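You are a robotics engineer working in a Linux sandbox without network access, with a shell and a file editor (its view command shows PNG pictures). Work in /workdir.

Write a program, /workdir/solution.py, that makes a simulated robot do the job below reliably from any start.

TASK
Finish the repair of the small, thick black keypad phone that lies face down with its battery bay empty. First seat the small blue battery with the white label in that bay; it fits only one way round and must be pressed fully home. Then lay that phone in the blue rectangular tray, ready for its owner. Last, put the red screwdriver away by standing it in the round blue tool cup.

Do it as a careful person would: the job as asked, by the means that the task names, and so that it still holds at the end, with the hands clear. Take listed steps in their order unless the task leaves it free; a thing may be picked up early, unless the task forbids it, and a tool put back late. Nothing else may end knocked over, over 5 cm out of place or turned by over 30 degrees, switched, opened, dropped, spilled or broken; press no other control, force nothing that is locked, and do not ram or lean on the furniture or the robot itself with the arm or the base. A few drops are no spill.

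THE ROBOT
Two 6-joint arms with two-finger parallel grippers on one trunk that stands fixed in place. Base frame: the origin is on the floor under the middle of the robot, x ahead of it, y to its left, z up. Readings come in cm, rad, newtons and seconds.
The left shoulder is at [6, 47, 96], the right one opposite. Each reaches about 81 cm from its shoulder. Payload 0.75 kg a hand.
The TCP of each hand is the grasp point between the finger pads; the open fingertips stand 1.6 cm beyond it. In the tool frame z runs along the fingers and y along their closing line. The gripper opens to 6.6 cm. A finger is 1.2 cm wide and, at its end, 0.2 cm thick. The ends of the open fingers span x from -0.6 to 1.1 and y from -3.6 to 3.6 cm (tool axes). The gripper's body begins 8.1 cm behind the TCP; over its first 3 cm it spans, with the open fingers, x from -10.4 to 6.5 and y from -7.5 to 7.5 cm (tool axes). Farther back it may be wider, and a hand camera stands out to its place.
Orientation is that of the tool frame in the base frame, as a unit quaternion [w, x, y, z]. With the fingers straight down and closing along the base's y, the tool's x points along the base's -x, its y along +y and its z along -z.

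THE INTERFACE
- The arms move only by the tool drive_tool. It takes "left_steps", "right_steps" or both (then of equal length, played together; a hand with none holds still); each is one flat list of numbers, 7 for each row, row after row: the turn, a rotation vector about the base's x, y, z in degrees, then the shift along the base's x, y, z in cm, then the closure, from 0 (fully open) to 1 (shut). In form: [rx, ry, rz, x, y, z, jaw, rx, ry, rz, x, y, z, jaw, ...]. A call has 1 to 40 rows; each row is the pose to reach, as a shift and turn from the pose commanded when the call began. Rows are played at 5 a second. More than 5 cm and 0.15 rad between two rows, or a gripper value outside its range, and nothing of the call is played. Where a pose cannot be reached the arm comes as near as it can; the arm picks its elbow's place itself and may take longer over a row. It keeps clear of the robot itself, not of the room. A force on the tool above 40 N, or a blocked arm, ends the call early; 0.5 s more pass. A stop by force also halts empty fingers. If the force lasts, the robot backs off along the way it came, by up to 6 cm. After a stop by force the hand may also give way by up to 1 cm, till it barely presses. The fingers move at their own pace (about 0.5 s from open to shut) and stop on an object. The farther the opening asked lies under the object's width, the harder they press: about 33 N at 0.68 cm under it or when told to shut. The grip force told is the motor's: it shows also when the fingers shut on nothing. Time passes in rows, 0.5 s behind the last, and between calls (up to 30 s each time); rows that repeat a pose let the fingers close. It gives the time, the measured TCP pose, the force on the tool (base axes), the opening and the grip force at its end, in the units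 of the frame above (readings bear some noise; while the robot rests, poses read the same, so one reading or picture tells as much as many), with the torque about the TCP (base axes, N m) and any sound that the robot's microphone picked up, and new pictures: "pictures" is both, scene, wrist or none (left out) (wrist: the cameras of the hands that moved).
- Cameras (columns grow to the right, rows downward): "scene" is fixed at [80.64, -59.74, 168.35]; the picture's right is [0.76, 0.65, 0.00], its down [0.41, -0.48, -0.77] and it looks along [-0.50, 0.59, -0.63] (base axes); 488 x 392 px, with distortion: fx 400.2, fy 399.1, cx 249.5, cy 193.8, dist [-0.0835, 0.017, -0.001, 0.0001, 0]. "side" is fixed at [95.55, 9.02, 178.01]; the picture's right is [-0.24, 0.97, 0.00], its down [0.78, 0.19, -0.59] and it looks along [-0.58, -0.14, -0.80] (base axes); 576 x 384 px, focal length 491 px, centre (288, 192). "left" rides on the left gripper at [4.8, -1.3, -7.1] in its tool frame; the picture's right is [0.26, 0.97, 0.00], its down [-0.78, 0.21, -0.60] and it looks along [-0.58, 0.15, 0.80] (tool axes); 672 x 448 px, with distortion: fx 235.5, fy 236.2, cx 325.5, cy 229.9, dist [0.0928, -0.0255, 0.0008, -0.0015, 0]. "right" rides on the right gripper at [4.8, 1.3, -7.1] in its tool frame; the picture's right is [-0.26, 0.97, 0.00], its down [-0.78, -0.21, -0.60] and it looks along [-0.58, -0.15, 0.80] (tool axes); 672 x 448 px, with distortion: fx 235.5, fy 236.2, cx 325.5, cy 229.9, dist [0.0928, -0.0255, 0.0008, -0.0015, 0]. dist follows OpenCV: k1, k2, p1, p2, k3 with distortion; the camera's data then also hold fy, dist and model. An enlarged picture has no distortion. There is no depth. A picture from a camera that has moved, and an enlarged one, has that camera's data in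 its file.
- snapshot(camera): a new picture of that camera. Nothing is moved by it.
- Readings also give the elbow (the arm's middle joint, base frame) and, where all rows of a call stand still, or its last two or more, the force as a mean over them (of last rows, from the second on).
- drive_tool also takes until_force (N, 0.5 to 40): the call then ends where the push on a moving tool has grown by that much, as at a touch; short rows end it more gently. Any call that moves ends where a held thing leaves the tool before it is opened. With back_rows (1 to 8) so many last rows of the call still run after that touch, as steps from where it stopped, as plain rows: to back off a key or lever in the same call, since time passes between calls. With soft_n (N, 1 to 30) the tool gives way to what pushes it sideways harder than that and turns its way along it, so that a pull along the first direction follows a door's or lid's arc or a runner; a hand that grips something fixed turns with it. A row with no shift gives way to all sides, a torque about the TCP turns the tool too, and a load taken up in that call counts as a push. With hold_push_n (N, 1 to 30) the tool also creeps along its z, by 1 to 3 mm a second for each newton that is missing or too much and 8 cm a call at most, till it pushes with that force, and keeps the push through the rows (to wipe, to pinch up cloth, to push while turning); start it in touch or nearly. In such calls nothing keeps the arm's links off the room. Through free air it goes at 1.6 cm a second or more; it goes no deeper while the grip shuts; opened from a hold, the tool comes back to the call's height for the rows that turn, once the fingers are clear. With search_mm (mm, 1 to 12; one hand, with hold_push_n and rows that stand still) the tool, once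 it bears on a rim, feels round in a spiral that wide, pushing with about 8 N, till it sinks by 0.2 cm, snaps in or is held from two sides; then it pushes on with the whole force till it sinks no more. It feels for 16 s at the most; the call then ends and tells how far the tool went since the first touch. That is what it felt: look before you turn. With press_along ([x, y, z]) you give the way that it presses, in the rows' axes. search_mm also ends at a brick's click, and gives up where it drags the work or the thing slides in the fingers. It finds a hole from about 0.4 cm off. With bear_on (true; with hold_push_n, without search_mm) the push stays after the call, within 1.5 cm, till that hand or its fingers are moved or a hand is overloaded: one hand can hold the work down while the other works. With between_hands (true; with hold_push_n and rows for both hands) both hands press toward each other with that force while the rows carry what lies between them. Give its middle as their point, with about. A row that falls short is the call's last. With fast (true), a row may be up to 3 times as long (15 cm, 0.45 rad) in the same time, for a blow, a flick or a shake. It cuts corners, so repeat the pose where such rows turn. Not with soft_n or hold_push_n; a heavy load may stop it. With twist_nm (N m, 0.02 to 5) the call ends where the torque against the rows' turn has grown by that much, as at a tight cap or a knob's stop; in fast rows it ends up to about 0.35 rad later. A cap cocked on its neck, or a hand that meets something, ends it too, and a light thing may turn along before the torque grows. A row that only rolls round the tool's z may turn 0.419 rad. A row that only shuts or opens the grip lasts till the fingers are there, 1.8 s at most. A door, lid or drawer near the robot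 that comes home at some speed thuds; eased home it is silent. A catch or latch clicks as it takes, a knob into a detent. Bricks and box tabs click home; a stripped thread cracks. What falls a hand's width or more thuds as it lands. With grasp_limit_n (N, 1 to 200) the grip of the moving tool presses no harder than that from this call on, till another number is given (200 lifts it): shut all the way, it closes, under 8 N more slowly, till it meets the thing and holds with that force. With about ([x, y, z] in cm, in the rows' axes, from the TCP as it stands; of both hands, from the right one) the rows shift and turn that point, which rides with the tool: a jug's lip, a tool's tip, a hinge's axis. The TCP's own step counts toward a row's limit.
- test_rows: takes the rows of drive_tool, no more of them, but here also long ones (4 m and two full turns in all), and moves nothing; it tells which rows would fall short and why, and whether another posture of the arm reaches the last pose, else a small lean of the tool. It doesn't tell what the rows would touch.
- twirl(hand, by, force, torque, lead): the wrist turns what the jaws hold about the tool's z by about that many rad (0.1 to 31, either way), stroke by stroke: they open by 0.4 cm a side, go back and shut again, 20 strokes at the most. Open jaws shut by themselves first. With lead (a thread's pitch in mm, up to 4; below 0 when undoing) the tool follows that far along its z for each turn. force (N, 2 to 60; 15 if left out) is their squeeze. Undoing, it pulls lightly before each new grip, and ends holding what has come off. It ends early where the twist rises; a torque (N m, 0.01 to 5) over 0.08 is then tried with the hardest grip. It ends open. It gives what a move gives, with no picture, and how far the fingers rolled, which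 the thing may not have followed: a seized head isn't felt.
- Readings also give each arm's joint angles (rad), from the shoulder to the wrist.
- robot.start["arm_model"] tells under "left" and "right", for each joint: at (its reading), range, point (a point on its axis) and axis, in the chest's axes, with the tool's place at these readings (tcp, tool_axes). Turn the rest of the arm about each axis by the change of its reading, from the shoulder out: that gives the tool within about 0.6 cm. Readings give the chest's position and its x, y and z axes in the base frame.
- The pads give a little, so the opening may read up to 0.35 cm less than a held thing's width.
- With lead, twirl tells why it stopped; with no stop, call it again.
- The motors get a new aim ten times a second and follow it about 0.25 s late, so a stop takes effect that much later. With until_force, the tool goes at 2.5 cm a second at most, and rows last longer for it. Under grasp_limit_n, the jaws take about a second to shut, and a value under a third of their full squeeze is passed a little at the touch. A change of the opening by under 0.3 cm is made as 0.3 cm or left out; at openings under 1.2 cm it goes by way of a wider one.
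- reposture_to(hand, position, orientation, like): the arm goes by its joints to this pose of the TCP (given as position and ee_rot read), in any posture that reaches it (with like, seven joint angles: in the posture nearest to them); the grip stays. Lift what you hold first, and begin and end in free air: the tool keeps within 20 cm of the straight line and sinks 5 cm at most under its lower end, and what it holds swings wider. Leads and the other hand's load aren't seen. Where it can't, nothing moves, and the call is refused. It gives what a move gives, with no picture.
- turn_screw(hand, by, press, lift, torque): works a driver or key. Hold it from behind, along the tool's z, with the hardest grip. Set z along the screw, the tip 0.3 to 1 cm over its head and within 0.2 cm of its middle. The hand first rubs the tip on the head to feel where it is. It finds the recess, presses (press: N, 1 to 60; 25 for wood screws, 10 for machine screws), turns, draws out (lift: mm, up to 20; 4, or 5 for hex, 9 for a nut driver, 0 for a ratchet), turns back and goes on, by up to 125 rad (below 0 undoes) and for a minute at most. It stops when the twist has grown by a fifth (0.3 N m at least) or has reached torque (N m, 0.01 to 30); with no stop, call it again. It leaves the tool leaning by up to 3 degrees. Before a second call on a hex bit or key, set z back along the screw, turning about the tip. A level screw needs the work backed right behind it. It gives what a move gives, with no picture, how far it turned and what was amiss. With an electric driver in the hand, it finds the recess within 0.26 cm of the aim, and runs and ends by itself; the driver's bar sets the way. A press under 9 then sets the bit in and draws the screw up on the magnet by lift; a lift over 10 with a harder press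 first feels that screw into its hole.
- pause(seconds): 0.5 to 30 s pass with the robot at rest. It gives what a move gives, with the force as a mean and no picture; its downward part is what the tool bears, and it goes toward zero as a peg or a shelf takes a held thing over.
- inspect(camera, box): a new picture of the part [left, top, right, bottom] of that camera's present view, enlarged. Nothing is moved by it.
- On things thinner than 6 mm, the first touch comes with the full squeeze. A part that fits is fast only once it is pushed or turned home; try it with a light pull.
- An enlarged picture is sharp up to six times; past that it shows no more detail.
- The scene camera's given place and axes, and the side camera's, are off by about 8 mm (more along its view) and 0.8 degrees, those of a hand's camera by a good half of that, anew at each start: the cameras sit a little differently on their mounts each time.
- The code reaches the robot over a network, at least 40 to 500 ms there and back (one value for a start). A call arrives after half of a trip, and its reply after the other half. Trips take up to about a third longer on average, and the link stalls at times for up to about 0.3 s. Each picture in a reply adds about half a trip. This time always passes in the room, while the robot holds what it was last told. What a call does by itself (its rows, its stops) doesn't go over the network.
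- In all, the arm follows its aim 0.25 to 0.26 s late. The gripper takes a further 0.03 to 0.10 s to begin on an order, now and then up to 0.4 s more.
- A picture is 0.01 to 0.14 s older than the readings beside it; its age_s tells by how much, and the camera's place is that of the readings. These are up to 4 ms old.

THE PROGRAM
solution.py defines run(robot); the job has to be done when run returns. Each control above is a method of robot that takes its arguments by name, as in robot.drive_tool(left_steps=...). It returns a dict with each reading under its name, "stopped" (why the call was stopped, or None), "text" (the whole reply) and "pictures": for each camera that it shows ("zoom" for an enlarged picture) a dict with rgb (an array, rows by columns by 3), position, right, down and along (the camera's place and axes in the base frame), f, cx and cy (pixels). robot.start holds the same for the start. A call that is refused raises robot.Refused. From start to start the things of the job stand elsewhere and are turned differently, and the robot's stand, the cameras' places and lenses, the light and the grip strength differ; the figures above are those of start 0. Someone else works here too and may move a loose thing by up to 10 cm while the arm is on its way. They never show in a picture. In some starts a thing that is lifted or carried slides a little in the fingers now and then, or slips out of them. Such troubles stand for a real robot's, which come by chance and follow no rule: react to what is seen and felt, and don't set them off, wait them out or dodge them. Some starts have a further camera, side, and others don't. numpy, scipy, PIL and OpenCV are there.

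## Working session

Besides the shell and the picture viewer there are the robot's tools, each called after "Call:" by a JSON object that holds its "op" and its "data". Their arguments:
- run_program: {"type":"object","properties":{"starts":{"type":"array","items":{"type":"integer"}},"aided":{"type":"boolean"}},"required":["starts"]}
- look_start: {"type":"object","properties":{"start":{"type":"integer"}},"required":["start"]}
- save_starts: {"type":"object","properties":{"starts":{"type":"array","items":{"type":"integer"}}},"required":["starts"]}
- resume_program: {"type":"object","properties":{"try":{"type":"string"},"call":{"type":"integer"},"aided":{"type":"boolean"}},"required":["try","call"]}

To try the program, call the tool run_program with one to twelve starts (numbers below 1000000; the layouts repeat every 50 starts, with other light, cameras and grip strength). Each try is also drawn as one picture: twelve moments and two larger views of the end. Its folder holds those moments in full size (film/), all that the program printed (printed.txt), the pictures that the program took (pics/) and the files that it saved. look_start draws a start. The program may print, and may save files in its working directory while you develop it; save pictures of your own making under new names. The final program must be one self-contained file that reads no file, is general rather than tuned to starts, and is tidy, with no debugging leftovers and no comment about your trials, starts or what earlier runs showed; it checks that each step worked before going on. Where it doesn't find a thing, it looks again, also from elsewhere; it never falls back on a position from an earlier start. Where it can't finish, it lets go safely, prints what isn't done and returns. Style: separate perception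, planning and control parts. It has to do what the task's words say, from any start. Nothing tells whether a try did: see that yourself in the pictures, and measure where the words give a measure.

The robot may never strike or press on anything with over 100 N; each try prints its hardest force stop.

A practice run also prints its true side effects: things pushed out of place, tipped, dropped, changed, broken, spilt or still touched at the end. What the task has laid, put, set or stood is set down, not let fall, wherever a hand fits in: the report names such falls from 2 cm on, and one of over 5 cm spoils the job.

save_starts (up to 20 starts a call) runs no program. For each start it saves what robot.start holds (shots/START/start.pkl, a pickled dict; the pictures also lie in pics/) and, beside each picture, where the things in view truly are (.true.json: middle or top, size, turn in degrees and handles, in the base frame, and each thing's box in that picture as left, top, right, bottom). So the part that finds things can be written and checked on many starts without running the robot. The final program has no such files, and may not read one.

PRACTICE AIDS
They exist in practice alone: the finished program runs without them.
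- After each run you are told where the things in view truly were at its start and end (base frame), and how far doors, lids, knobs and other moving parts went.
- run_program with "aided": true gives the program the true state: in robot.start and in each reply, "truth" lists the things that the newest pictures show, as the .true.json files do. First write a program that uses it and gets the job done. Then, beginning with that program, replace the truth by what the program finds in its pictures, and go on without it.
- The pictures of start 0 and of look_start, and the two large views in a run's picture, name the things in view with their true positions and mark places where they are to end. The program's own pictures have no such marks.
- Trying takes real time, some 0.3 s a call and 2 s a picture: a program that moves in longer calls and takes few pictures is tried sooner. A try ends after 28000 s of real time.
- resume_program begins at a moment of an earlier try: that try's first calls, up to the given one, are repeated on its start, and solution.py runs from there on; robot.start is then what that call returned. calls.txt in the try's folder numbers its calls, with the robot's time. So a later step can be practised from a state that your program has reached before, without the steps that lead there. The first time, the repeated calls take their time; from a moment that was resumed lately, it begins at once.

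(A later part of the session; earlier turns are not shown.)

```bash
cd /workdir; dev/build.sh; cat dev/build.sh; cat src/p1_geometry.py; sed -n 1,380p src/p2_perception.py
```

```text
#!/bin/sh
# usage: build.sh [extra dev files]
cd /workdir; cat src/p*.py "$@" > solution.py; python -m py_compile solution.py
"""Seat the battery in the keypad phone, lay the phone in the tray, stand the screwdriver in the cup.

Lengths are in cm, angles in rad, poses are 4 x 4 matrices. The parts of the program:
geometry, perception (shapes fitted to pictures), planning (kinematics, clearance,
grasps), control (the arms) and the job itself.
"""
import itertools
from dataclasses import dataclass

import cv2
import numpy as np
from scipy import fft, ndimage
from scipy.spatial import ConvexHull
from scipy.spatial.transform import Rotation

COUNTER_Z = 90.0
COUNTER_FRONT = 29.0


# ---------------------------------------------------------------- geometry

def pose_of(rotation=np.eye(3), position=(0, 0, 0)):
    pose = np.eye(4)
    pose[:3, :3] = rotation
    pose[:3, 3] = position
    return pose


def shift(x=0.0, y=0.0, z=0.0):
    return pose_of(position=(x, y, z))


def turn(axis, angle):
    """The pose that turns by an angle about the axis 'x', 'y' or 'z'."""
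    i, j = {"x": (1, 2), "y": (2, 0), "z": (0, 1)}[axis]
    pose = np.eye(4)
    pose[i, i] = pose[j, j] = np.cos(angle)
    pose[j, i] = np.sin(angle)
    pose[i, j] = -np.sin(angle)
    return pose


def flat_pose(x, y, yaw=0.0):
    """The pose of a thing that lies flat on the counter."""
    return shift(x, y, COUNTER_Z) @ turn("z", yaw)


def inverse(pose):
    return pose_of(pose[:3, :3].T, -pose[:3, :3].T @ pose[:3, 3])


def apply(pose, points):
    return np.asarray(points, float) @ pose[:3, :3].T + pose[:3, 3]


def rotation_vector(pose):
    return Rotation.from_matrix(pose[:3, :3]).as_rotvec()


def rotation_by(vector):
    return Rotation.from_rotvec(vector).as_matrix()


def yaw_of(pose):
    return np.arctan2(pose[1, 0], pose[0, 0])


def tilt_of(pose):
    return np.arccos(np.clip(pose[2, 2], -1, 1))


def gap(a, b):
    """The distance and the angle between two poses."""
    return np.linalg.norm(a[:3, 3] - b[:3, 3]), np.linalg.norm(rotation_vector(inverse(a) @ b))


def apart(a, b):
    """The distance between two poses as seen from above."""
    return np.linalg.norm((a - b)[:2, 3])


def turned(a, b):
    """The angle between two poses as seen from above."""
    return (yaw_of(a) - yaw_of(b) + np.pi) % (2 * np.pi) - np.pi


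def blend(a, b, share):
    rotation = a[:3, :3] @ rotation_by(share * rotation_vector(inverse(a) @ b))
    return pose_of(rotation, (1 - share) * a[:3, 3] + share * b[:3, 3])


def slid_to(height, pose, eye):
    """A pose slid along the ray from an eye until it is at a height."""
    ray = pose[:3, 3] - eye
    return shift(*ray * (height - pose[2, 3]) / ray[2]) @ pose


def unit(vectors):
    return vectors / (np.linalg.norm(vectors, axis=-1, keepdims=True) + 1e-12)


# ---------------------------------------------------------------- perception: pictures

class View:
    """A picture with its camera. `hidden` marks the pixels that something near covers."""

    def __init__(self, picture, correction=np.eye(4)):
        self.rgb = np.asarray(picture["rgb"], np.float32)
        self.size = np.array(self.rgb.shape[1::-1])
        self.focal = np.array([picture["f"], picture.get("fy", picture["f"])])
        self.centre = np.array([picture["cx"], picture["cy"]]) - 0.5
        self.distortion = np.array(picture.get("dist", np.zeros(5)), float)
        axes = np.column_stack([picture["right"], picture["down"], picture["along"]])
        self.pose = correction @ pose_of(Rotation.from_matrix(axes).as_matrix(), picture["position"])
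        self.hidden = np.zeros(self.rgb.shape[:2], np.uint8)
        self._images = {}

    @property
    def eye(self):
        return self.pose[:3, 3]

    def project(self, points):
        local = apply(inverse(self.pose), points)
        plane = np.clip(local[..., :2] / np.maximum(local[..., 2:], 1e-3), -20, 20)
        x, y = plane[..., 0], plane[..., 1]
        k1, k2, p1, p2, k3 = self.distortion
        square = np.minimum(x * x + y * y, 3.0)
        gain = 1 + square * (k1 + square * (k2 + square * k3))
        bent = np.stack([x * gain + 2 * p1 * x * y + p2 * (square + 2 * x * x),
                         y * gain + 2 * p2 * x * y + p1 * (square + 2 * y * y)], -1)
        return bent * self.focal + self.centre

    def shows(self, pixels, border=3):
        inside = np.all((pixels >= border) & (pixels <= self.size - 1 - border), axis=-1)
        index = np.clip(np.round(pixels), 0, self.size - 1).astype(int)
        return inside & (self.hidden[index[..., 1], index[..., 0]] == 0)

    def hide(self, points, margin=0.15):
        """Mark what lies behind the convex hull of these points as hidden."""
        points = points[apply(inverse(self.pose), points)[:, 2] > 0.5]
        if len(points) > 2:
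            hull = cv2.convexHull(np.round(self.project(points)).astype(np.int32))
            cv2.fillPoly(self.hidden, [hull], 1)
            cv2.polylines(self.hidden, [hull], True, 1, int(2 * margin * self.scale(points)) + 1)

    def scale(self, points):
        """Pixels to the cm at these points."""
        return self.focal[0] / max(np.median(apply(inverse(self.pose), points)[..., 2]), 2.0)

    def image(self, channel, blur):
        """The picture's brightness, redness or blueness, blurred by so many pixels."""
        blur = round(2 * blur) / 2
        if (channel, blur) not in self._images:
            weights = {"light": (0.4, 0.45, 0.15), "red": (1, -1.7, 0.7), "blue": (-1, 0, 1)}[channel]
            plain = self.rgb @ np.float32(weights)
            self._images[channel, blur] = cv2.GaussianBlur(plain, (0, 0), blur) if blur else plain
        return self._images[channel, blur]

    def sample(self, channel, pixels, blur):
        pixels = pixels.astype(np.float32)
        return cv2.remap(self.image(channel, blur), pixels[..., 0], pixels[..., 1], cv2.INTER_LINEAR,
                         borderMode=cv2.BORDER_REPLICATE)

    def tint(self, channel, pixels, blur):
        """A colour channel against the brightness. A colour cast adds about the same to it everywhere."""
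        return self.sample(channel, pixels, blur) / (self.sample("light", pixels, blur) + 15)

    def level(self, channel, pixels, blur):
        """A channel on a scale that depends little on the exposure."""
        if channel == "light":
            return np.log(np.maximum(self.sample("light", pixels, blur), 0) + 15)
        return np.clip(self.tint(channel, pixels, blur), 0, 1)


# ---------------------------------------------------------------- perception: shapes

def line(a, b, polarity, spacing=0.3):
    """Edge samples, a row each: point, direction, polarity (1: higher on the left, 0: either)."""
    a, b = np.array(a, float), np.array(b, float)
    count = max(1, int(round(np.linalg.norm(b - a) / spacing)))
    points = a + np.outer((np.arange(count) + 0.5) / count, b - a)
    return np.column_stack([points, np.tile(unit(b - a), (count, 1)), np.full(count, polarity)])


def chain(corners, polarity, spacing=0.3):
    return np.vstack([line(a, b, polarity, spacing) for a, b in zip(corners, np.roll(corners, -1, 0))])


def ring(x, y, z, radius, count):
    angles = np.arange(count) * 2 * np.pi / count
    return np.column_stack([x + radius * np.cos(angles), y + radius * np.sin(angles), np.full(count, z)])


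def box(xs, ys, zs):
    return np.array(list(itertools.product(xs, ys, zs)), float)


def silhouette(corners, eye, spacing):
    """The outline of a convex body that stands out from its background."""
    along = unit(corners.mean(0) - eye)
    right = unit(np.cross(along, (0.3, 0.9, 0.31)))
    rays = corners - eye
    flat = np.column_stack([rays @ right, rays @ np.cross(right, along)]) / np.maximum(rays @ along, 0.1)[:, None]
    return chain(corners[cv2.convexHull(np.float32(flat * 1000), returnPoints=False)[:, 0]], 1, spacing)


def within(x, y, half_width, low, high, radius=0.0):
    """Which points lie in a rectangle with rounded corners."""
    dx = np.maximum(np.abs(x) - half_width + radius, 0)
    dy = np.maximum(np.abs(y - (low + high) / 2) - (high - low) / 2 + radius, 0)
    return np.hypot(dx, dy) <= radius


class Shape:
    """What a thing looks like. Its origin is under its middle, z is up and y runs along it.

    `paint` gives the look from above for the coarse search (NaN: unknown), in the planes `layers`;
    `edges` gives the edges seen from a point, for the fine fit.
    """
    channel = "light"
    rest_height = 0.0
    may_lean = True
    rounding = 0.0
    wall = np.inf
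    yaws = np.radians(np.arange(0, 360, 8))
    grain = 0.2
    contrast = 0.15
    proposals = 5
    least_match = 0.45
    least_support = 0.6
    least_seen = 0.2
    search_widths = (0.5, 0.3, 0.2, 0.12, 0.06, 0.04)

    def coloured_right(self, view, pose):
        return True


class Battery(Shape):
    """The contacts are at +y, beside the blue part of the label."""
    name = "battery"
    corners = box((-1.95, 1.95), (-3.2, 3.2), (0, 0.5))
    layers = (0.5,)
    top = 0.5
    least_support = 0.75

    def paint(self, x, y):
        white = within(x, y, 1.78, -2.93, 0.5) | (y > 2.76)
        print_ = within(x + 0.97, y, 0.6, -1.0, 0.2) | within(x, y, 1.2, -2.4, -1.85)
        return np.where(within(x, y, 1.95, -3.2, 3.2), white - 0.45 * print_, np.nan)

    def edges(self, eye):
        z = self.top
        edges = [line((-1.6, -2.93, z), (1.6, -2.93, z), 1), line((1.78, -2.7, z), (1.78, 0.3, z), 1),
                 line((1.6, 0.505, z), (-1.6, 0.505, z), 1), line((-1.78, 0.3, z), (-1.78, -2.7, z), 1),
                 line((-1.8, 2.757, z), (1.8, 2.757, z), 1, 0.2)]
        for x in (0.6, 1.004, 1.408):
            edges += [line((x - 0.138, 2.95, z), (x - 0.138, 3.13, z), 1), line((x + 0.138, 2.95, z), (x + 0.138, 3.13, z), -1)]
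        return np.vstack(edges)

    def coloured_right(self, view, pose):
        def blueness(ys):
            pixels = view.project(apply(pose, box(np.linspace(-1.7, 1.7, 8), ys, [self.top])))
            seen = view.shows(pixels, 0)
            return np.median(view.tint("blue", pixels[None], 0.5)[0][seen]) if seen.any() else np.nan
        return not blueness((0.7, 1.5, 2.1)) - blueness((-1.3, -1.5, -2.7)) < 0.1


class BatteryBack(Shape):
    """The battery lying on its label; its ends look alike."""
    name, corners, layers = Battery.name, Battery.corners, Battery.layers
    channel = "blue"
    yaws = np.radians(np.arange(0, 180, 8))
    contrast = 0.04
    least_match, least_support = 0.3, 0.8

    def paint(self, x, y):
        return np.where(within(x, y, 3.0, -4.2, 4.2), within(x, y, 1.95, -3.2, 3.2), np.nan)

    def edges(self, eye):
        return silhouette(self.corners, eye, 0.3)

    def coloured_right(self, view, pose):
        return filled(self, view, pose, box((-1.4, 0, 1.4), (-2.6, -1.3, 0, 1.3, 2.6), self.layers), 0.05)


class Phone(Shape):
    """The camera hump with its silver plate is at +y; the bay's pins stand against the hump."""
    name = "phone"
    corners = box((-2.6, 2.6), (-6.1, 6.1), (0, 1.42))
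    layers = (1.5,)
    rim, floor, hump = 1.41, 0.91, 1.56
    bay_half_width, bay_foot = 2.15, -4.94
    seat = shift(0, -1.48, 0.87)
    plate = np.array([(-1.5, 2.59), (1.5, 2.59), (1.6, 4.7), (0.4, 5.3), (-1.6, 5.0)])
    lens = (0.7, 4.19)
    rounding = 1.0
    contrast = 0.1
    proposals = 20
    least_support = 0.7

    def paint(self, x, y):
        following = np.roll(self.plate, -1, 0)
        on_plate = np.all([(b[0] - a[0]) * (y - a[1]) >= (b[1] - a[1]) * (x - a[0]) for a, b in zip(self.plate, following)], 0)
        bright = on_plate & (np.hypot(x - self.lens[0], y - self.lens[1]) > 0.32)
        bay = within(x, y, self.bay_half_width, self.bay_foot, 1.9)
        return np.where(within(x, y, 2.55, -6.05, 6.05, 1.0) & ~bay, bright, np.nan)

    def body_edges(self, eye):
        z = self.hump
        edges = [line((-1.25, 2.59, z), (1.25, 2.59, z), 1, 0.2), line((1.51, 2.8, z), (1.595, 4.5, z), 1, 0.2),
                 line((1.4, 4.8, z), (0.55, 5.22, z), 1, 0.2), line((0.2, 5.27, z), (-1.3, 5.04, z), 1, 0.2),
                 line((-1.58, 4.7, z), (-1.5, 2.8, z), 1, 0.2), chain(ring(*self.lens, z + 0.035, 0.325, 10), -1)]
        for side in (-1, 1):
            if side * eye[0] < 2.6:
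                edges.append(line((side * 2.6, -4.8, self.rim), (side * 2.6, 4.8, self.rim), 0, 0.5))
            if side * eye[1] < 6.1:
                y, top = (6.0, z) if side * (6.1 - eye[1]) > 0.67 * eye[2] > 0 else (side * 6.1, self.rim)
                edges.append(line((-1.5, y, top), (1.5, y, top), 0, 0.5))
        return edges

    def edges(self, eye):
        edges = self.body_edges(eye)
        for side in (-1, 1):
            x = side * self.bay_half_width
            if self.bay_half_width - side * eye[0] > 0.15 * eye[2]:
                edges += [line((x, -4.6, self.rim), (x, 1.5, self.rim), -side, 0.5), line((x, -4.6, self.floor), (x, 1.2, self.floor), side, 0.7)]
        if eye[1] - self.bay_foot > 0.15 * eye[2]:
            edges += [line((-1.8, self.bay_foot, self.rim), (1.8, self.bay_foot, self.rim), -1, 0.5),
                      line((-1.6, self.bay_foot, self.floor), (1.6, self.bay_foot, self.floor), 1, 0.7)]
        return np.vstack(edges)

    def coloured_right(self, view, pose):
        pixels = view.project(apply(pose, box((-1.2, 0.0, 1.2), (2.2, 3.2, 5.0), [self.hump])))[None]
        return np.median(view.level("red", pixels, 0.5) + view.level("blue", pixels, 0.5)) < 0.35


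class PhoneBack(Phone):
    """The phone without its bay, for when something may lie on that."""

    def paint(self, x, y):
        return np.where(y > 0, super().paint(x, y), np.nan)

    def edges(self, eye):
        return np.vstack(self.body_edges(eye))


class LoadedPhone(Phone):
    """The phone with the battery in its bay. The battery has play along the bay, so only its lengthwise edges count."""
    name = "phone with its battery"

    def note_battery(self, offset):
        """Note the battery's pose against its seat: it may come home a little turned."""
        self.seat = Phone.seat @ turn("z", yaw_of(offset))

    def edges(self, eye):
        battery = BATTERY.edges(eye)
        battery[:, :3] = apply(self.seat, battery[:, :3])
        return np.vstack(self.body_edges(eye) + [battery[(battery[:, 4] != 0) & (battery[:, 1] < 0)]])


class Tray(Shape):
    name = "tray"
    corners = np.vstack([ring(*centre, 0.5, 12) for centre in box((-4.5, 4.5), (-6.5, 6.5), (0, 3.5))])
    rounding = 0.5
    layers = (0.0, 3.5)
    channel = "blue"
    yaws = np.radians(np.arange(0, 180, 10))
    grain = 0.5
    search_widths = (1.5, 1.0, 0.5, 0.3, 0.15, 0.1)
    floor = wall = 0.25
    may_lean = False
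    least_match, least_support = 0.4, 0.65

    def paint(self, x, y):
        return np.where(within(x, y, 7.5, -9.5, 9.5) & ~within(x, y, 3.0, -5.5, 5.5), within(x, y, 5.0, -7.0, 7.0), np.nan)

    def edges(self, eye):
        return silhouette(self.corners, eye, 0.6)

    def coloured_right(self, view, pose):
        return filled(self, view, pose, chain(box((-4.5, 4.5), (-6.5, 6.5), [3.2])[[0, 1, 3, 2]], 0, 1.5)[:, :3], 0.4)


class Cup(Shape):
    name = "cup"
    radius = rounding = 3.81
    height, floor, wall = 8.5, 0.8, 0.4
    corners = np.vstack([ring(0, 0, 0, 3.61, 40), ring(0, 0, height, radius, 40)])
    layers = (0.0, 4.25, 8.5)
    channel = "blue"
    yaws = (0.0,)
    grain = 0.4
    contrast = 0.06
    may_lean = False
    least_match, least_support, least_seen = 0.35, 0.7, 0.58
    search_widths = (1.5, 1.0, 0.5, 0.3, 0.2, 0.15)

    def paint(self, x, y):
        return np.where(np.hypot(x, y) < 6.0, np.hypot(x, y) < self.radius, np.nan)

    def edges(self, eye):
        return silhouette(self.corners, eye, 0.6)

    def coloured_right(self, view, pose):
        return filled(self, view, pose, np.vstack([ring(0, 0, z, 2.6, 8) for z in (1, 4, 7.5)]), 0.2)


class Screwdriver(Shape):
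    """The origin is on its axis. From the tip at +y: steel, a red hexagon with silver rings, a knurl, a wider cap."""
    name = "screwdriver"
    tip = 5.15
    corners = box((-0.6, 0.6), (-6.35, tip), (-0.5, 0.6))
    rest_height = 0.5
    layers = (0.0,)
    channel = "red"
    yaws = np.radians(np.arange(0, 360, 6))
    rings = -1.78 + 0.7 * np.arange(5)
    cap = np.vstack([ring(0, 0, y, r, 12)[:, [0, 2, 1]] for y, r in ((-5.15, 0.35), (-5.7, 0.63), (-6.35, 0.63))])
    least_support = 0.67
    search_widths = (0.6, 0.4, 0.25, 0.15, 0.12)

    def paint(self, x, y):
        red = within(x, y, 0.5, -5.2, 2.1) | within(x, y, 0.7, -6.35, -5.4)
        return np.where(within(x, y, 1.8, -7.6, 4.5), red, np.nan)

    def edges(self, eye):
        up = unit(eye * (1, 0, 1))
        right = np.cross((0, 1, 0), up)

        def side(y0, y1, offset, spacing):
            return line(offset * right + (0, y0, 0), offset * right + (0, y1, 0), np.sign(offset), spacing)

        def across(y, polarity, spacing):
            return line(0.44 * up + 0.24 * right + (0, y, 0), 0.44 * up - 0.24 * right + (0, y, 0), polarity, spacing)

        cap = silhouette(self.cap, eye, 0.2)
        edges = [across(2.11, 1, 0.06), cap[cap[:, 1] < -5.5]]
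        for sign in (-1, 1):
            edges.append(side(-4.3, -2.1, sign * 0.44, 0.25))
            edges += [side(y + 0.15, y + 0.55, sign * 0.49, 0.2) for y in self.rings] + [side(1.7, 2.0, sign * 0.49, 0.15)]
            edges += [across(y - sign * 0.055, sign, 0.24) for y in self.rings]
        return np.vstack(edges)

    def coloured_right(self, view, pose):
        red = box([0], (*np.arange(-6.2, -5.5, 0.15), -4, -3.5, -3, -2.5, *(self.rings + 0.35)), [0])
        return filled(self, view, pose, red, 0.3) and not filled(self, view, pose, box([0], (3.0, 3.3, 3.6), [0]), 0.3)


def filled(shape, view, pose, points, least):
    """Whether most of these points of a shape show its colour."""
    pixels = view.project(apply(pose, points))
    levels = view.level(shape.channel, pixels[None], 0.5)[0][view.shows(pixels, 0)]
    return len(levels) > 0 and np.mean(levels > least) > 0.7


class Fingers(Shape):
    """The outline of the fully open fingers in the tool frame; it tells how the hand's camera sits."""
    contrast = 0.08
    search_widths = (0.5, 0.3, 0.15, 0.08)
    corners = box((-0.8, 1.6), (-4.3, 4.3), (-1.0, 1.6))

    def edges(self, eye):
        edges = []
        for side in (-1, 1):
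            ridge, back, flare, end = (0.989, -0.12, 0.089, 1.66) if side * eye[1] > 0 else (0.955, -0.095, 0.208, 1.62)
            y = side * 3.3
            edges += [line((ridge + 0.056, side * 3.367, 1.35), (ridge + 0.492, side * 4.098, -0.6), side, 0.13),
                      line((0.1, y, end), (0.75, y, end), side, 0.07),
                      line((back - 0.25 * flare, y, 1.35), (back - 2.5 * flare, y, -0.9), -side, 0.14)]
        return np.vstack(edges)


BATTERY, BATTERY_BACK, PHONE, PHONE_BACK, LOADED_PHONE = Battery(), BatteryBack(), Phone(), PhoneBack(), LoadedPhone()
TRAY, CUP, SCREWDRIVER, FINGERS = Tray(), Cup(), Screwdriver(), Fingers()
OTHER_SIDE = {BATTERY: BATTERY_BACK, BATTERY_BACK: BATTERY}


# ---------------------------------------------------------------- perception: search and fit

@dataclass
class Sighting:
```

```bash
cd /workdir; sed -n 380,715p src/p2_perception.py
```

```text
class Sighting:
    pose: np.ndarray
    support: float
    seen: float
    match: float = 0.0

    @property
    def evidence(self):
        """Edges that are found count for a sighting, edges that are missed against it, hidden ones not at all."""
        return self.seen * (self.support - 0.4)


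def propose(shape, view, area, lift):
    """Likely flat poses in an area (x0, x1, y0, y1), by masked correlation in top views of the picture."""
    reach = np.linalg.norm(shape.corners[:, :2], axis=1).max() + 2.5
    half = int(reach / shape.grain)
    xs = np.arange(area[0] - half * shape.grain, area[1] + reach, shape.grain)
    ys = np.arange(area[2] - half * shape.grain, area[3] + reach, shape.grain)
    size = [fft.next_fast_len(len(axis), True) for axis in (xs, ys)]
    tops = []
    for height in shape.layers:
        points = np.stack(np.broadcast_arrays(xs[:, None], ys, COUNTER_Z + shape.rest_height + lift + height), -1)
        pixels = view.project(points)
        valid = np.float32(view.shows(pixels, 0))
        if not valid.any():
            return []
        level = view.level(shape.channel, pixels, 0.4 * shape.grain * view.scale(points[valid > 0]))
        level = (level - level[valid > 0].mean()) * valid
        tops.append([fft.rfft2(layer, size) for layer in (valid, level, level * level)])

    def correlate(spectrum, kernel):
        return fft.irfft2(spectrum * kernel, size)[:len(xs) - 2 * half, :len(ys) - 2 * half]

    offsets = np.arange(-half, half + 1) * shape.grain
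    scores = []
    for yaw in shape.yaws:
        cos, sin = np.cos(yaw), np.sin(yaw)
        paint = shape.paint(cos * offsets[:, None] + sin * offsets, cos * offsets - sin * offsets[:, None])
        mask = np.float32(~np.isnan(paint))
        paint = np.float32(np.nan_to_num(paint - np.nanmean(paint)))
        ones, plain, square = (np.conj(fft.rfft2(layer, size)) for layer in (mask, paint, paint * paint))
        score = 0
        for valid, level, level_square in tops:
            pixels = np.maximum(correlate(valid, ones), 1)
            level_sum, paint_sum = correlate(level, ones), correlate(valid, plain)
            level_spread = np.maximum(correlate(level_square, ones) - level_sum ** 2 / pixels, 0) + pixels * 0.08 ** 2
            paint_spread = np.maximum(correlate(valid, square) - paint_sum ** 2 / pixels, 0.7 * np.sum(paint * paint))
            shared = correlate(level, plain) - level_sum * paint_sum / pixels
            score = score + shared / np.sqrt(level_spread * paint_spread) * (pixels > 0.5 * mask.sum())
        scores.append(score / len(tops))
    scores = np.array(scores)
    peaks = np.argwhere((scores == ndimage.maximum_filter(scores, (5, 9, 9), mode=("wrap", "nearest", "nearest")))
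                        & (scores > shape.least_match))
    peaks = sorted(map(tuple, peaks), key=lambda peak: -scores[peak])[:shape.proposals]
    return [(flat_pose(xs[i + half], ys[j + half], shape.yaws[k]) @ shift(z=shape.rest_height + lift), float(scores[k, i, j]))
            for k, i, j in peaks]


def share_seen(edges, seen):
    """How much of a shape's edges is seen; it takes both lengthwise and crosswise ones."""
    lengthwise = np.abs(edges[:, 4]) > np.abs(edges[:, 3])
    if lengthwise.all() or not lengthwise.any():
        return seen.mean(-1)
    return np.sqrt(seen[..., lengthwise].mean(-1) * seen[..., ~lengthwise].mean(-1))


def measure_edges(shape, view, pose, width):
    """For the visible edge samples: their points, picture normals, nearest edge pixels and whether one was found."""
    edges = shape.edges(apply(inverse(pose), view.eye))
    points = apply(pose, edges[:, :3])
    pixels = view.project(points)
    seen = view.shows(pixels)
    if seen.sum() < 8:
        return None
    share = share_seen(edges, seen)
    edges, pixels, points = edges[seen], pixels[seen], points[seen]
    tangents = unit(view.project(points + 0.01 * edges[:, 3:6] @ pose[:3, :3].T) - pixels)
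    normals = tangents[:, ::-1] * (1, -1)
    scale = view.scale(points)
    radius = max(2.0, width * scale)
    blur = max(0.5, radius / 5)
    steps = np.linspace(-radius, radius, 25)
    across = pixels[:, None] + steps[:, None] * normals[:, None]
    slope = 0
    for along in np.linspace(-0.08, 0.08, 5) * scale:
        centre = across + along * tangents[:, None]
        offset = max(1.0, blur) * normals[:, None]
        slope = slope + (view.sample(shape.channel, centre + offset, blur) - view.sample(shape.channel, centre - offset, blur)) / 5
    polarity = edges[:, 6:]
    slope = np.where(polarity == 0, np.abs(slope), slope * polarity)
    inner = slope[:, 1:-1]
    crests = np.where((inner >= slope[:, :-2]) & (inner >= slope[:, 2:]), inner, 0)
    best = np.argmax(crests * np.exp(-(steps[1:-1] / radius) ** 2), axis=1)
    rows = np.arange(len(best))
    before, peak, after = slope[rows, best], slope[rows, best + 1], slope[rows, best + 2]
    between = np.clip(0.5 * (before - after) / np.minimum(before - 2 * peak + after, -1e-6), -0.5, 0.5)
    targets = pixels + (steps[best + 1] + between * (steps[1] - steps[0]))[:, None] * normals
    found = crests[rows, best] > shape.contrast * (view.sample("light", targets[None], blur)[0] + 10)
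    return edges[:, :3], normals, targets, found & view.shows(targets, 1), radius, share


def nudged(pose, step, pivot):
    """A pose shifted by a step's first half, and turned by its second half about a point of the pose's frame."""
    rotation = rotation_by(step[3:])
    return pose @ pose_of(rotation, step[:3] + pivot - rotation @ pivot)


LYING, LEANING = (3, 3, 1, 0.07, 0.07, 0.3), (3, 3, 2, 0.3, 0.3, 0.3)


def fit(shape, views, guess, leeway, widths=None, pivot=np.zeros(3)):
    """Fit a shape's pose to the edges in the views. `leeway` is how far the guess may be off."""
    step, leeway = np.zeros(6), np.array([*leeway[:5], 1e-3 if shape is CUP else leeway[5]])
    for width in np.repeat(widths or shape.search_widths, 2):
        measured = [(view, measure_edges(shape, view, nudged(guess, step, pivot), width)) for view in views]
        measured = [(view, *edges) for view, edges in measured if edges]
        if not measured:
            return Sighting(guess, 0.0, 0.0)

        def misses(step):
            pose = nudged(guess, step, pivot)
            return np.concatenate([np.sum((view.project(apply(pose, points)) - targets) * normals, axis=1) / radius
                                   for view, points, normals, targets, _, radius, _ in measured])

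        found = np.concatenate([edges[4] for edges in measured])
        miss = misses(step)
        slopes = np.column_stack([(misses(step + 1e-4 * axis) - miss) / 1e-4 for axis in np.eye(6)])
        change = np.zeros(6)
        for softness in (0.6, 0.4, 0.25, 0.15):
            weights = found / (1 + ((miss + slopes @ change) / softness) ** 2) ** 2 / 0.5 ** 2
            normal = slopes.T @ (slopes * weights[:, None]) + np.diag(leeway ** -2)
            change = -np.linalg.solve(normal, slopes.T @ (weights * miss) + step / leeway ** 2)
        step = step + change
    support = np.mean(found & (np.abs(misses(step)) < 0.45))
    return Sighting(nudged(guess, step, pivot), float(support), max(edges[6] for edges in measured))


def leaning_fits(shape, view, guess):
    """Fits that start from a guess as it is, and pitched or rolled about the middle of its top."""
    top = np.array([0, 0, shape.layers[-1]])
    for pitch, roll in ((0, 0), (0.3, 0), (-0.3, 0), (0, 0.4), (0, -0.4)):
        yield fit(shape, [view], nudged(guess, np.array([0, 0, 0, pitch, roll, 0]), top), LEANING, pivot=top)


def search(shape, view, area, lift=0.0):
    """The sightings of a shape about so far over an area of the counter, the best first. Off the counter it may lean."""
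    if shape is LOADED_PHONE:
        guesses = [(sighting.pose @ inverse(shape.seat), sighting.match)
                   for sighting in search(BATTERY, view, area, lift + shape.seat[2, 3])]
    else:
        guesses = propose(shape, view, area, lift)
    sightings = []
    for guess, match in guesses:
        starts = scan(shape, view, guess, 2.6, 0.0) if shape is CUP else []
        sighting = best_of([fit(shape, [view], guess, LEANING if lift > 1 else LYING),
                            *(fit(shape, [view], start, LYING, shape.search_widths[2:]) for start in starts)])
        if shape.may_lean and 0.4 < sighting.support < 0.9 and (lift > 1 or shape is LOADED_PHONE):
            sighting = best_of([sighting, *leaning_fits(shape, view, sighting.pose)])
        sighting.match = match
        if shape.coloured_right(view, sighting.pose):
            sightings.append(sighting)
    return sorted(sightings, key=lambda sighting: -sighting.evidence - sighting.match)


def scan(shape, view, guess, distance, angle):
    """The few poses near a guess, shifted across the view and turned in their plane, whose edges match the picture best."""
    grain = shape.search_widths[2]
    edges = shape.edges(apply(inverse(guess), view.eye))
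    steps = grain * np.arange(-int(distance / grain), int(distance / grain) + 1)
    offsets = box(steps, steps, [0]) @ view.pose[:3, :3].T
    reach = np.linalg.norm(edges[:, :2], axis=1).max()
    yaws = grain / reach * np.arange(-int(angle * reach / grain), int(angle * reach / grain) + 1)
    scores = []
    for yaw in yaws:
        pose = guess @ turn("z", yaw)
        points = apply(pose, edges[:, :3]) + offsets[:, None]
        pixels = view.project(points)
        blur = max(0.5, 0.4 * grain * view.scale(points[len(offsets) // 2]))
        sideways = 1.5 * blur * unit(view.project(points + 0.01 * edges[:, 3:6] @ pose[:3, :3].T) - pixels)[..., ::-1] * (1, -1)
        slope = view.sample(shape.channel, pixels + sideways, blur) - view.sample(shape.channel, pixels - sideways, blur)
        slope = np.where(edges[:, 6] == 0, np.abs(slope), slope * edges[:, 6]) / (view.sample("light", pixels, blur) + 10)
        scores.append(np.mean(view.shows(pixels) * (np.clip(slope / (3 * shape.contrast), 0, 1) - 0.2), axis=1))
    scores = np.reshape(scores, (len(yaws), len(steps), len(steps)))
    peaks = sorted(map(tuple, np.argwhere(scores == ndimage.maximum_filter(scores, 3))), key=lambda peak: -scores[peak])
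    return [shift(*offsets[i * len(steps) + j]) @ guess @ turn("z", yaws[k]) for k, i, j in peaks[:4]]


def laid_flat(shape, pose):
    return flat_pose(*pose[:2, 3], yaw_of(pose)) @ shift(z=shape.rest_height)


def around(pose, distance):
    x, y = pose[:2, 3]
    return x - distance, x + distance, y - distance, y + distance


def like(shape, pose, other):
    """Of the poses in which a thing looks the same, the one that is nearest to another."""
    if shape is CUP:
        return pose @ turn("z", -turned(pose, other))
    return pose @ turn("z", np.pi) if shape in (TRAY, BATTERY_BACK) and abs(turned(pose, other)) > np.pi / 2 else pose


def has_moved(shape, pose, before, distance=3.5):
    return apart(pose, before) > distance or abs(turned(like(shape, pose, before), before)) > 0.19


def convincing(shape, view, sightings, doubt):
    """The sightings that convince. The less is seen and the less is known of the place, the better the edges have to match."""
    for sighting in sightings:
        needed = shape.least_support + 0.3 * min(doubt, 1) * max(0.8 - sighting.seen, 0)
        if sighting.seen > shape.least_seen and sighting.support >= needed and shape.coloured_right(view, sighting.pose):
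            yield sighting


def best_of(sightings):
    """The best of some sightings, or None. Earlier ones are preferred, and a very good one is taken at once."""
    best = None
    for sighting in sightings:
        if best is None or sighting.evidence > best.evidence + 0.02:
            best = sighting
        if best.support > 0.9 and best.seen > 0.6:
            break
    return best


def in_plain_view(shape, view, sighting):
    """Whether most of a thing is seen, and a flat one not edge on."""
    from_above = unit(apply(inverse(sighting.pose), view.eye))[2] > 0.35
    return sighting.seen > 0.5 and (from_above or shape in (CUP, SCREWDRIVER))


def recognise(shape, view, guess, doubt):
    """A convincing sighting of a thing that is expected within `doubt` of a pose, or None."""
    angle = 0.02 + 0.03 * doubt
    leeway = (doubt + 0.3, doubt + 0.3, 0.2 + 0.4 * doubt, angle, angle, 3 * angle)

    def sightings():
        yield fit(shape, [view], guess, leeway)
        for farther in (0, -1, 1) if doubt >= 1 else (0,):
            middle = shift(*farther * view.pose[:3, 2]) @ guess
            for start in [middle] + scan(shape, view, middle, doubt + 0.6, 0.0 if shape is CUP else 2 * angle):
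                yield fit(shape, [view], start, leeway, shape.search_widths[2:])
        if doubt >= 1:
            yield from search(shape, view, around(guess, doubt + 2.0), guess[2, 3] - COUNTER_Z - shape.rest_height)

    leaning = leaning_fits(shape, view, guess) if shape.may_lean and doubt >= 1 else ()
    return best_of(convincing(shape, view, sightings(), doubt)) or best_of(convincing(shape, view, leaning, doubt))


def recognise_held(shape, view, guess, pivot):
    """A convincing sighting of a thing in the fingers, which may have slid, sunk or swung about a point of it; or None."""
    slides = [(along, 0) for along in (0, 0.35, -0.35, 0.75, -0.75, 1.2, -1.2)] + [(0, -0.5), (0, -1.0)]
    starts = (nudged(guess, np.array([0, *slide, swing, 0, 0]), pivot) for swing in (0, 0.2, -0.2, 0.4, -0.4, 0.6, -0.6) for slide in slides)
    sightings = (fit(shape, [view], start, (0.25, 0.5, 0.35, 0.17, 0.04, 0.04), shape.search_widths[1:], pivot) for start in starts)
    if shape is SCREWDRIVER:
        # It is seen through the gap between the fingers, and how much of it they hide is not known.
        view.hidden[:] = 0
        return best_of(sighting for sighting in sightings if sighting.support > 0.3 and sighting.seen > 0.5)
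    return best_of(convincing(shape, view, sightings, 1.0))


def recognise_hanging(view, guess, pivot):
    """A convincing sighting from afar of the screwdriver as it hangs from the fingers, at the height of a guess; or None."""
    view.hidden[:] = 0
    swung = (nudged(guess, np.array([0, 0, 0, swing, 0, 0]), pivot) for swing in (0, 0.2, -0.2, 0.4, -0.4))
    starts = (slid_to(guess[2, 3], start, view.eye) for pose in swung for start in scan(SCREWDRIVER, view, pose, 3.2, 0.1))
    sightings = (fit(SCREWDRIVER, [view], start, (1.5, 0.2, 1.5, 0.1, 0.02, 0.05), SCREWDRIVER.search_widths[1:], pivot) for start in starts)
    return best_of(sighting for sighting in sightings if sighting.support > 0.4 and SCREWDRIVER.coloured_right(view, sighting.pose))


def triangulate(guess, pivot, sightings):
    """How a hanging screwdriver is shifted, swung about its x and rolled about its z against a guess.

    Each sighting is a camera's eye and the pose seen from there. What shows across the camera's ray counts most.
    """
    rows, misses = [np.diag([0.07, 0.07, 0.28, 0.13, 0.5])], [np.zeros(5)]
    for eye, seen in sightings:
        ray, axis = unit(seen[:3, 3] - eye), seen[:3, 1]
        across, sideways = np.eye(3) - np.outer(ray, ray), np.cross(ray, axis)
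        rows.append(np.column_stack([across, np.zeros((3, 2))]))
        misses.append(across @ (apply(seen, pivot) - apply(guess, pivot)))
        for x, y, z in np.array([sideways, 0.25 * np.cross(sideways, axis)]) @ guess[:3, :3]:
            rows.append([[0, 0, 0, -z, x]])
            misses.append([y])
    step = np.linalg.lstsq(np.vstack(rows), np.concatenate(misses), rcond=None)[0]
    return step[:3], *np.arctan(step[3:])


def against_seat(things):
    """The battery's pose in the frame of its seat."""
    return inverse(things[PHONE] @ PHONE.seat) @ things[BATTERY]


def over_bay(offset):
    """Whether a battery at this pose against its seat lies the right way round, with its middle over the bay."""
    return abs(offset[0, 3]) < 2.0 and abs(offset[1, 3]) < 0.6 and abs(turned(offset, np.eye(4))) < 0.4


def covers_plate(shape, things):
    """Whether a thing that lies on the phone may hide the plate that the phone is known by."""
    return apply(inverse(things[PHONE]) @ things[shape], shape.corners)[:, 1].max() > 2.4


def in_bay(offset):
    """Whether a battery at this pose against its seat lies within the bay, ready to be pressed."""
    return np.linalg.norm(offset[:2, 3]) < 0.25 and abs(turned(offset, np.eye(4))) < 0.07 and offset[2, 3] < 0.33


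def is_home(offset, before, snap_heard):
    """Whether a pressed battery is fully home, from its poses against its seat now and before the press."""
    if snap_heard:
        return tilt_of(offset) < 0.06 and (offset[2, 3] < 0.11 or before[2, 3] - offset[2, 3] > 0.07)
    return tilt_of(offset) < 0.03 and offset[2, 3] < 0.035


def in_tray(things):
    """Whether the phone lies flat on the tray's floor."""
    pose = inverse(things[TRAY]) @ things[LOADED_PHONE]
    return abs(pose[0, 3]) < 3.0 and abs(pose[1, 3]) < 1.6 and pose[2, 3] < 1.0 and tilt_of(pose) < 0.1


def red_in_cup(view, cup):
    """The area of red within the cup's mouth, in cm^2."""
    steps = np.arange(-3.3, 3.35, 0.1)
    points = box(steps, steps, [CUP.height])
    pixels = view.project(apply(cup, points[np.hypot(*points[:, :2].T) < 3.3]))
    return 0.01 * np.sum((view.level("red", pixels[None], 0.5)[0] > 0.4) & view.shows(pixels, 0))


def find_fingers(views):
    """Where the open fingers truly are in views given in the tool frame."""
    starts = [(0, 0, 0), *box((-0.4, 0.4), (-0.4, 0.4), (-0.5, 0.5))]
    loose = [fit(FINGERS, views, shift(*start), (1.2, 1.2, 1.2, 0.006, 0.006, 0.006)) for start in starts]
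    best = max(loose, key=lambda sighting: sighting.support)
    return fit(FINGERS, views, best.pose, (1, 1, 1, 0.004, 0.004, 0.004), (0.15, 0.08, 0.06))
```

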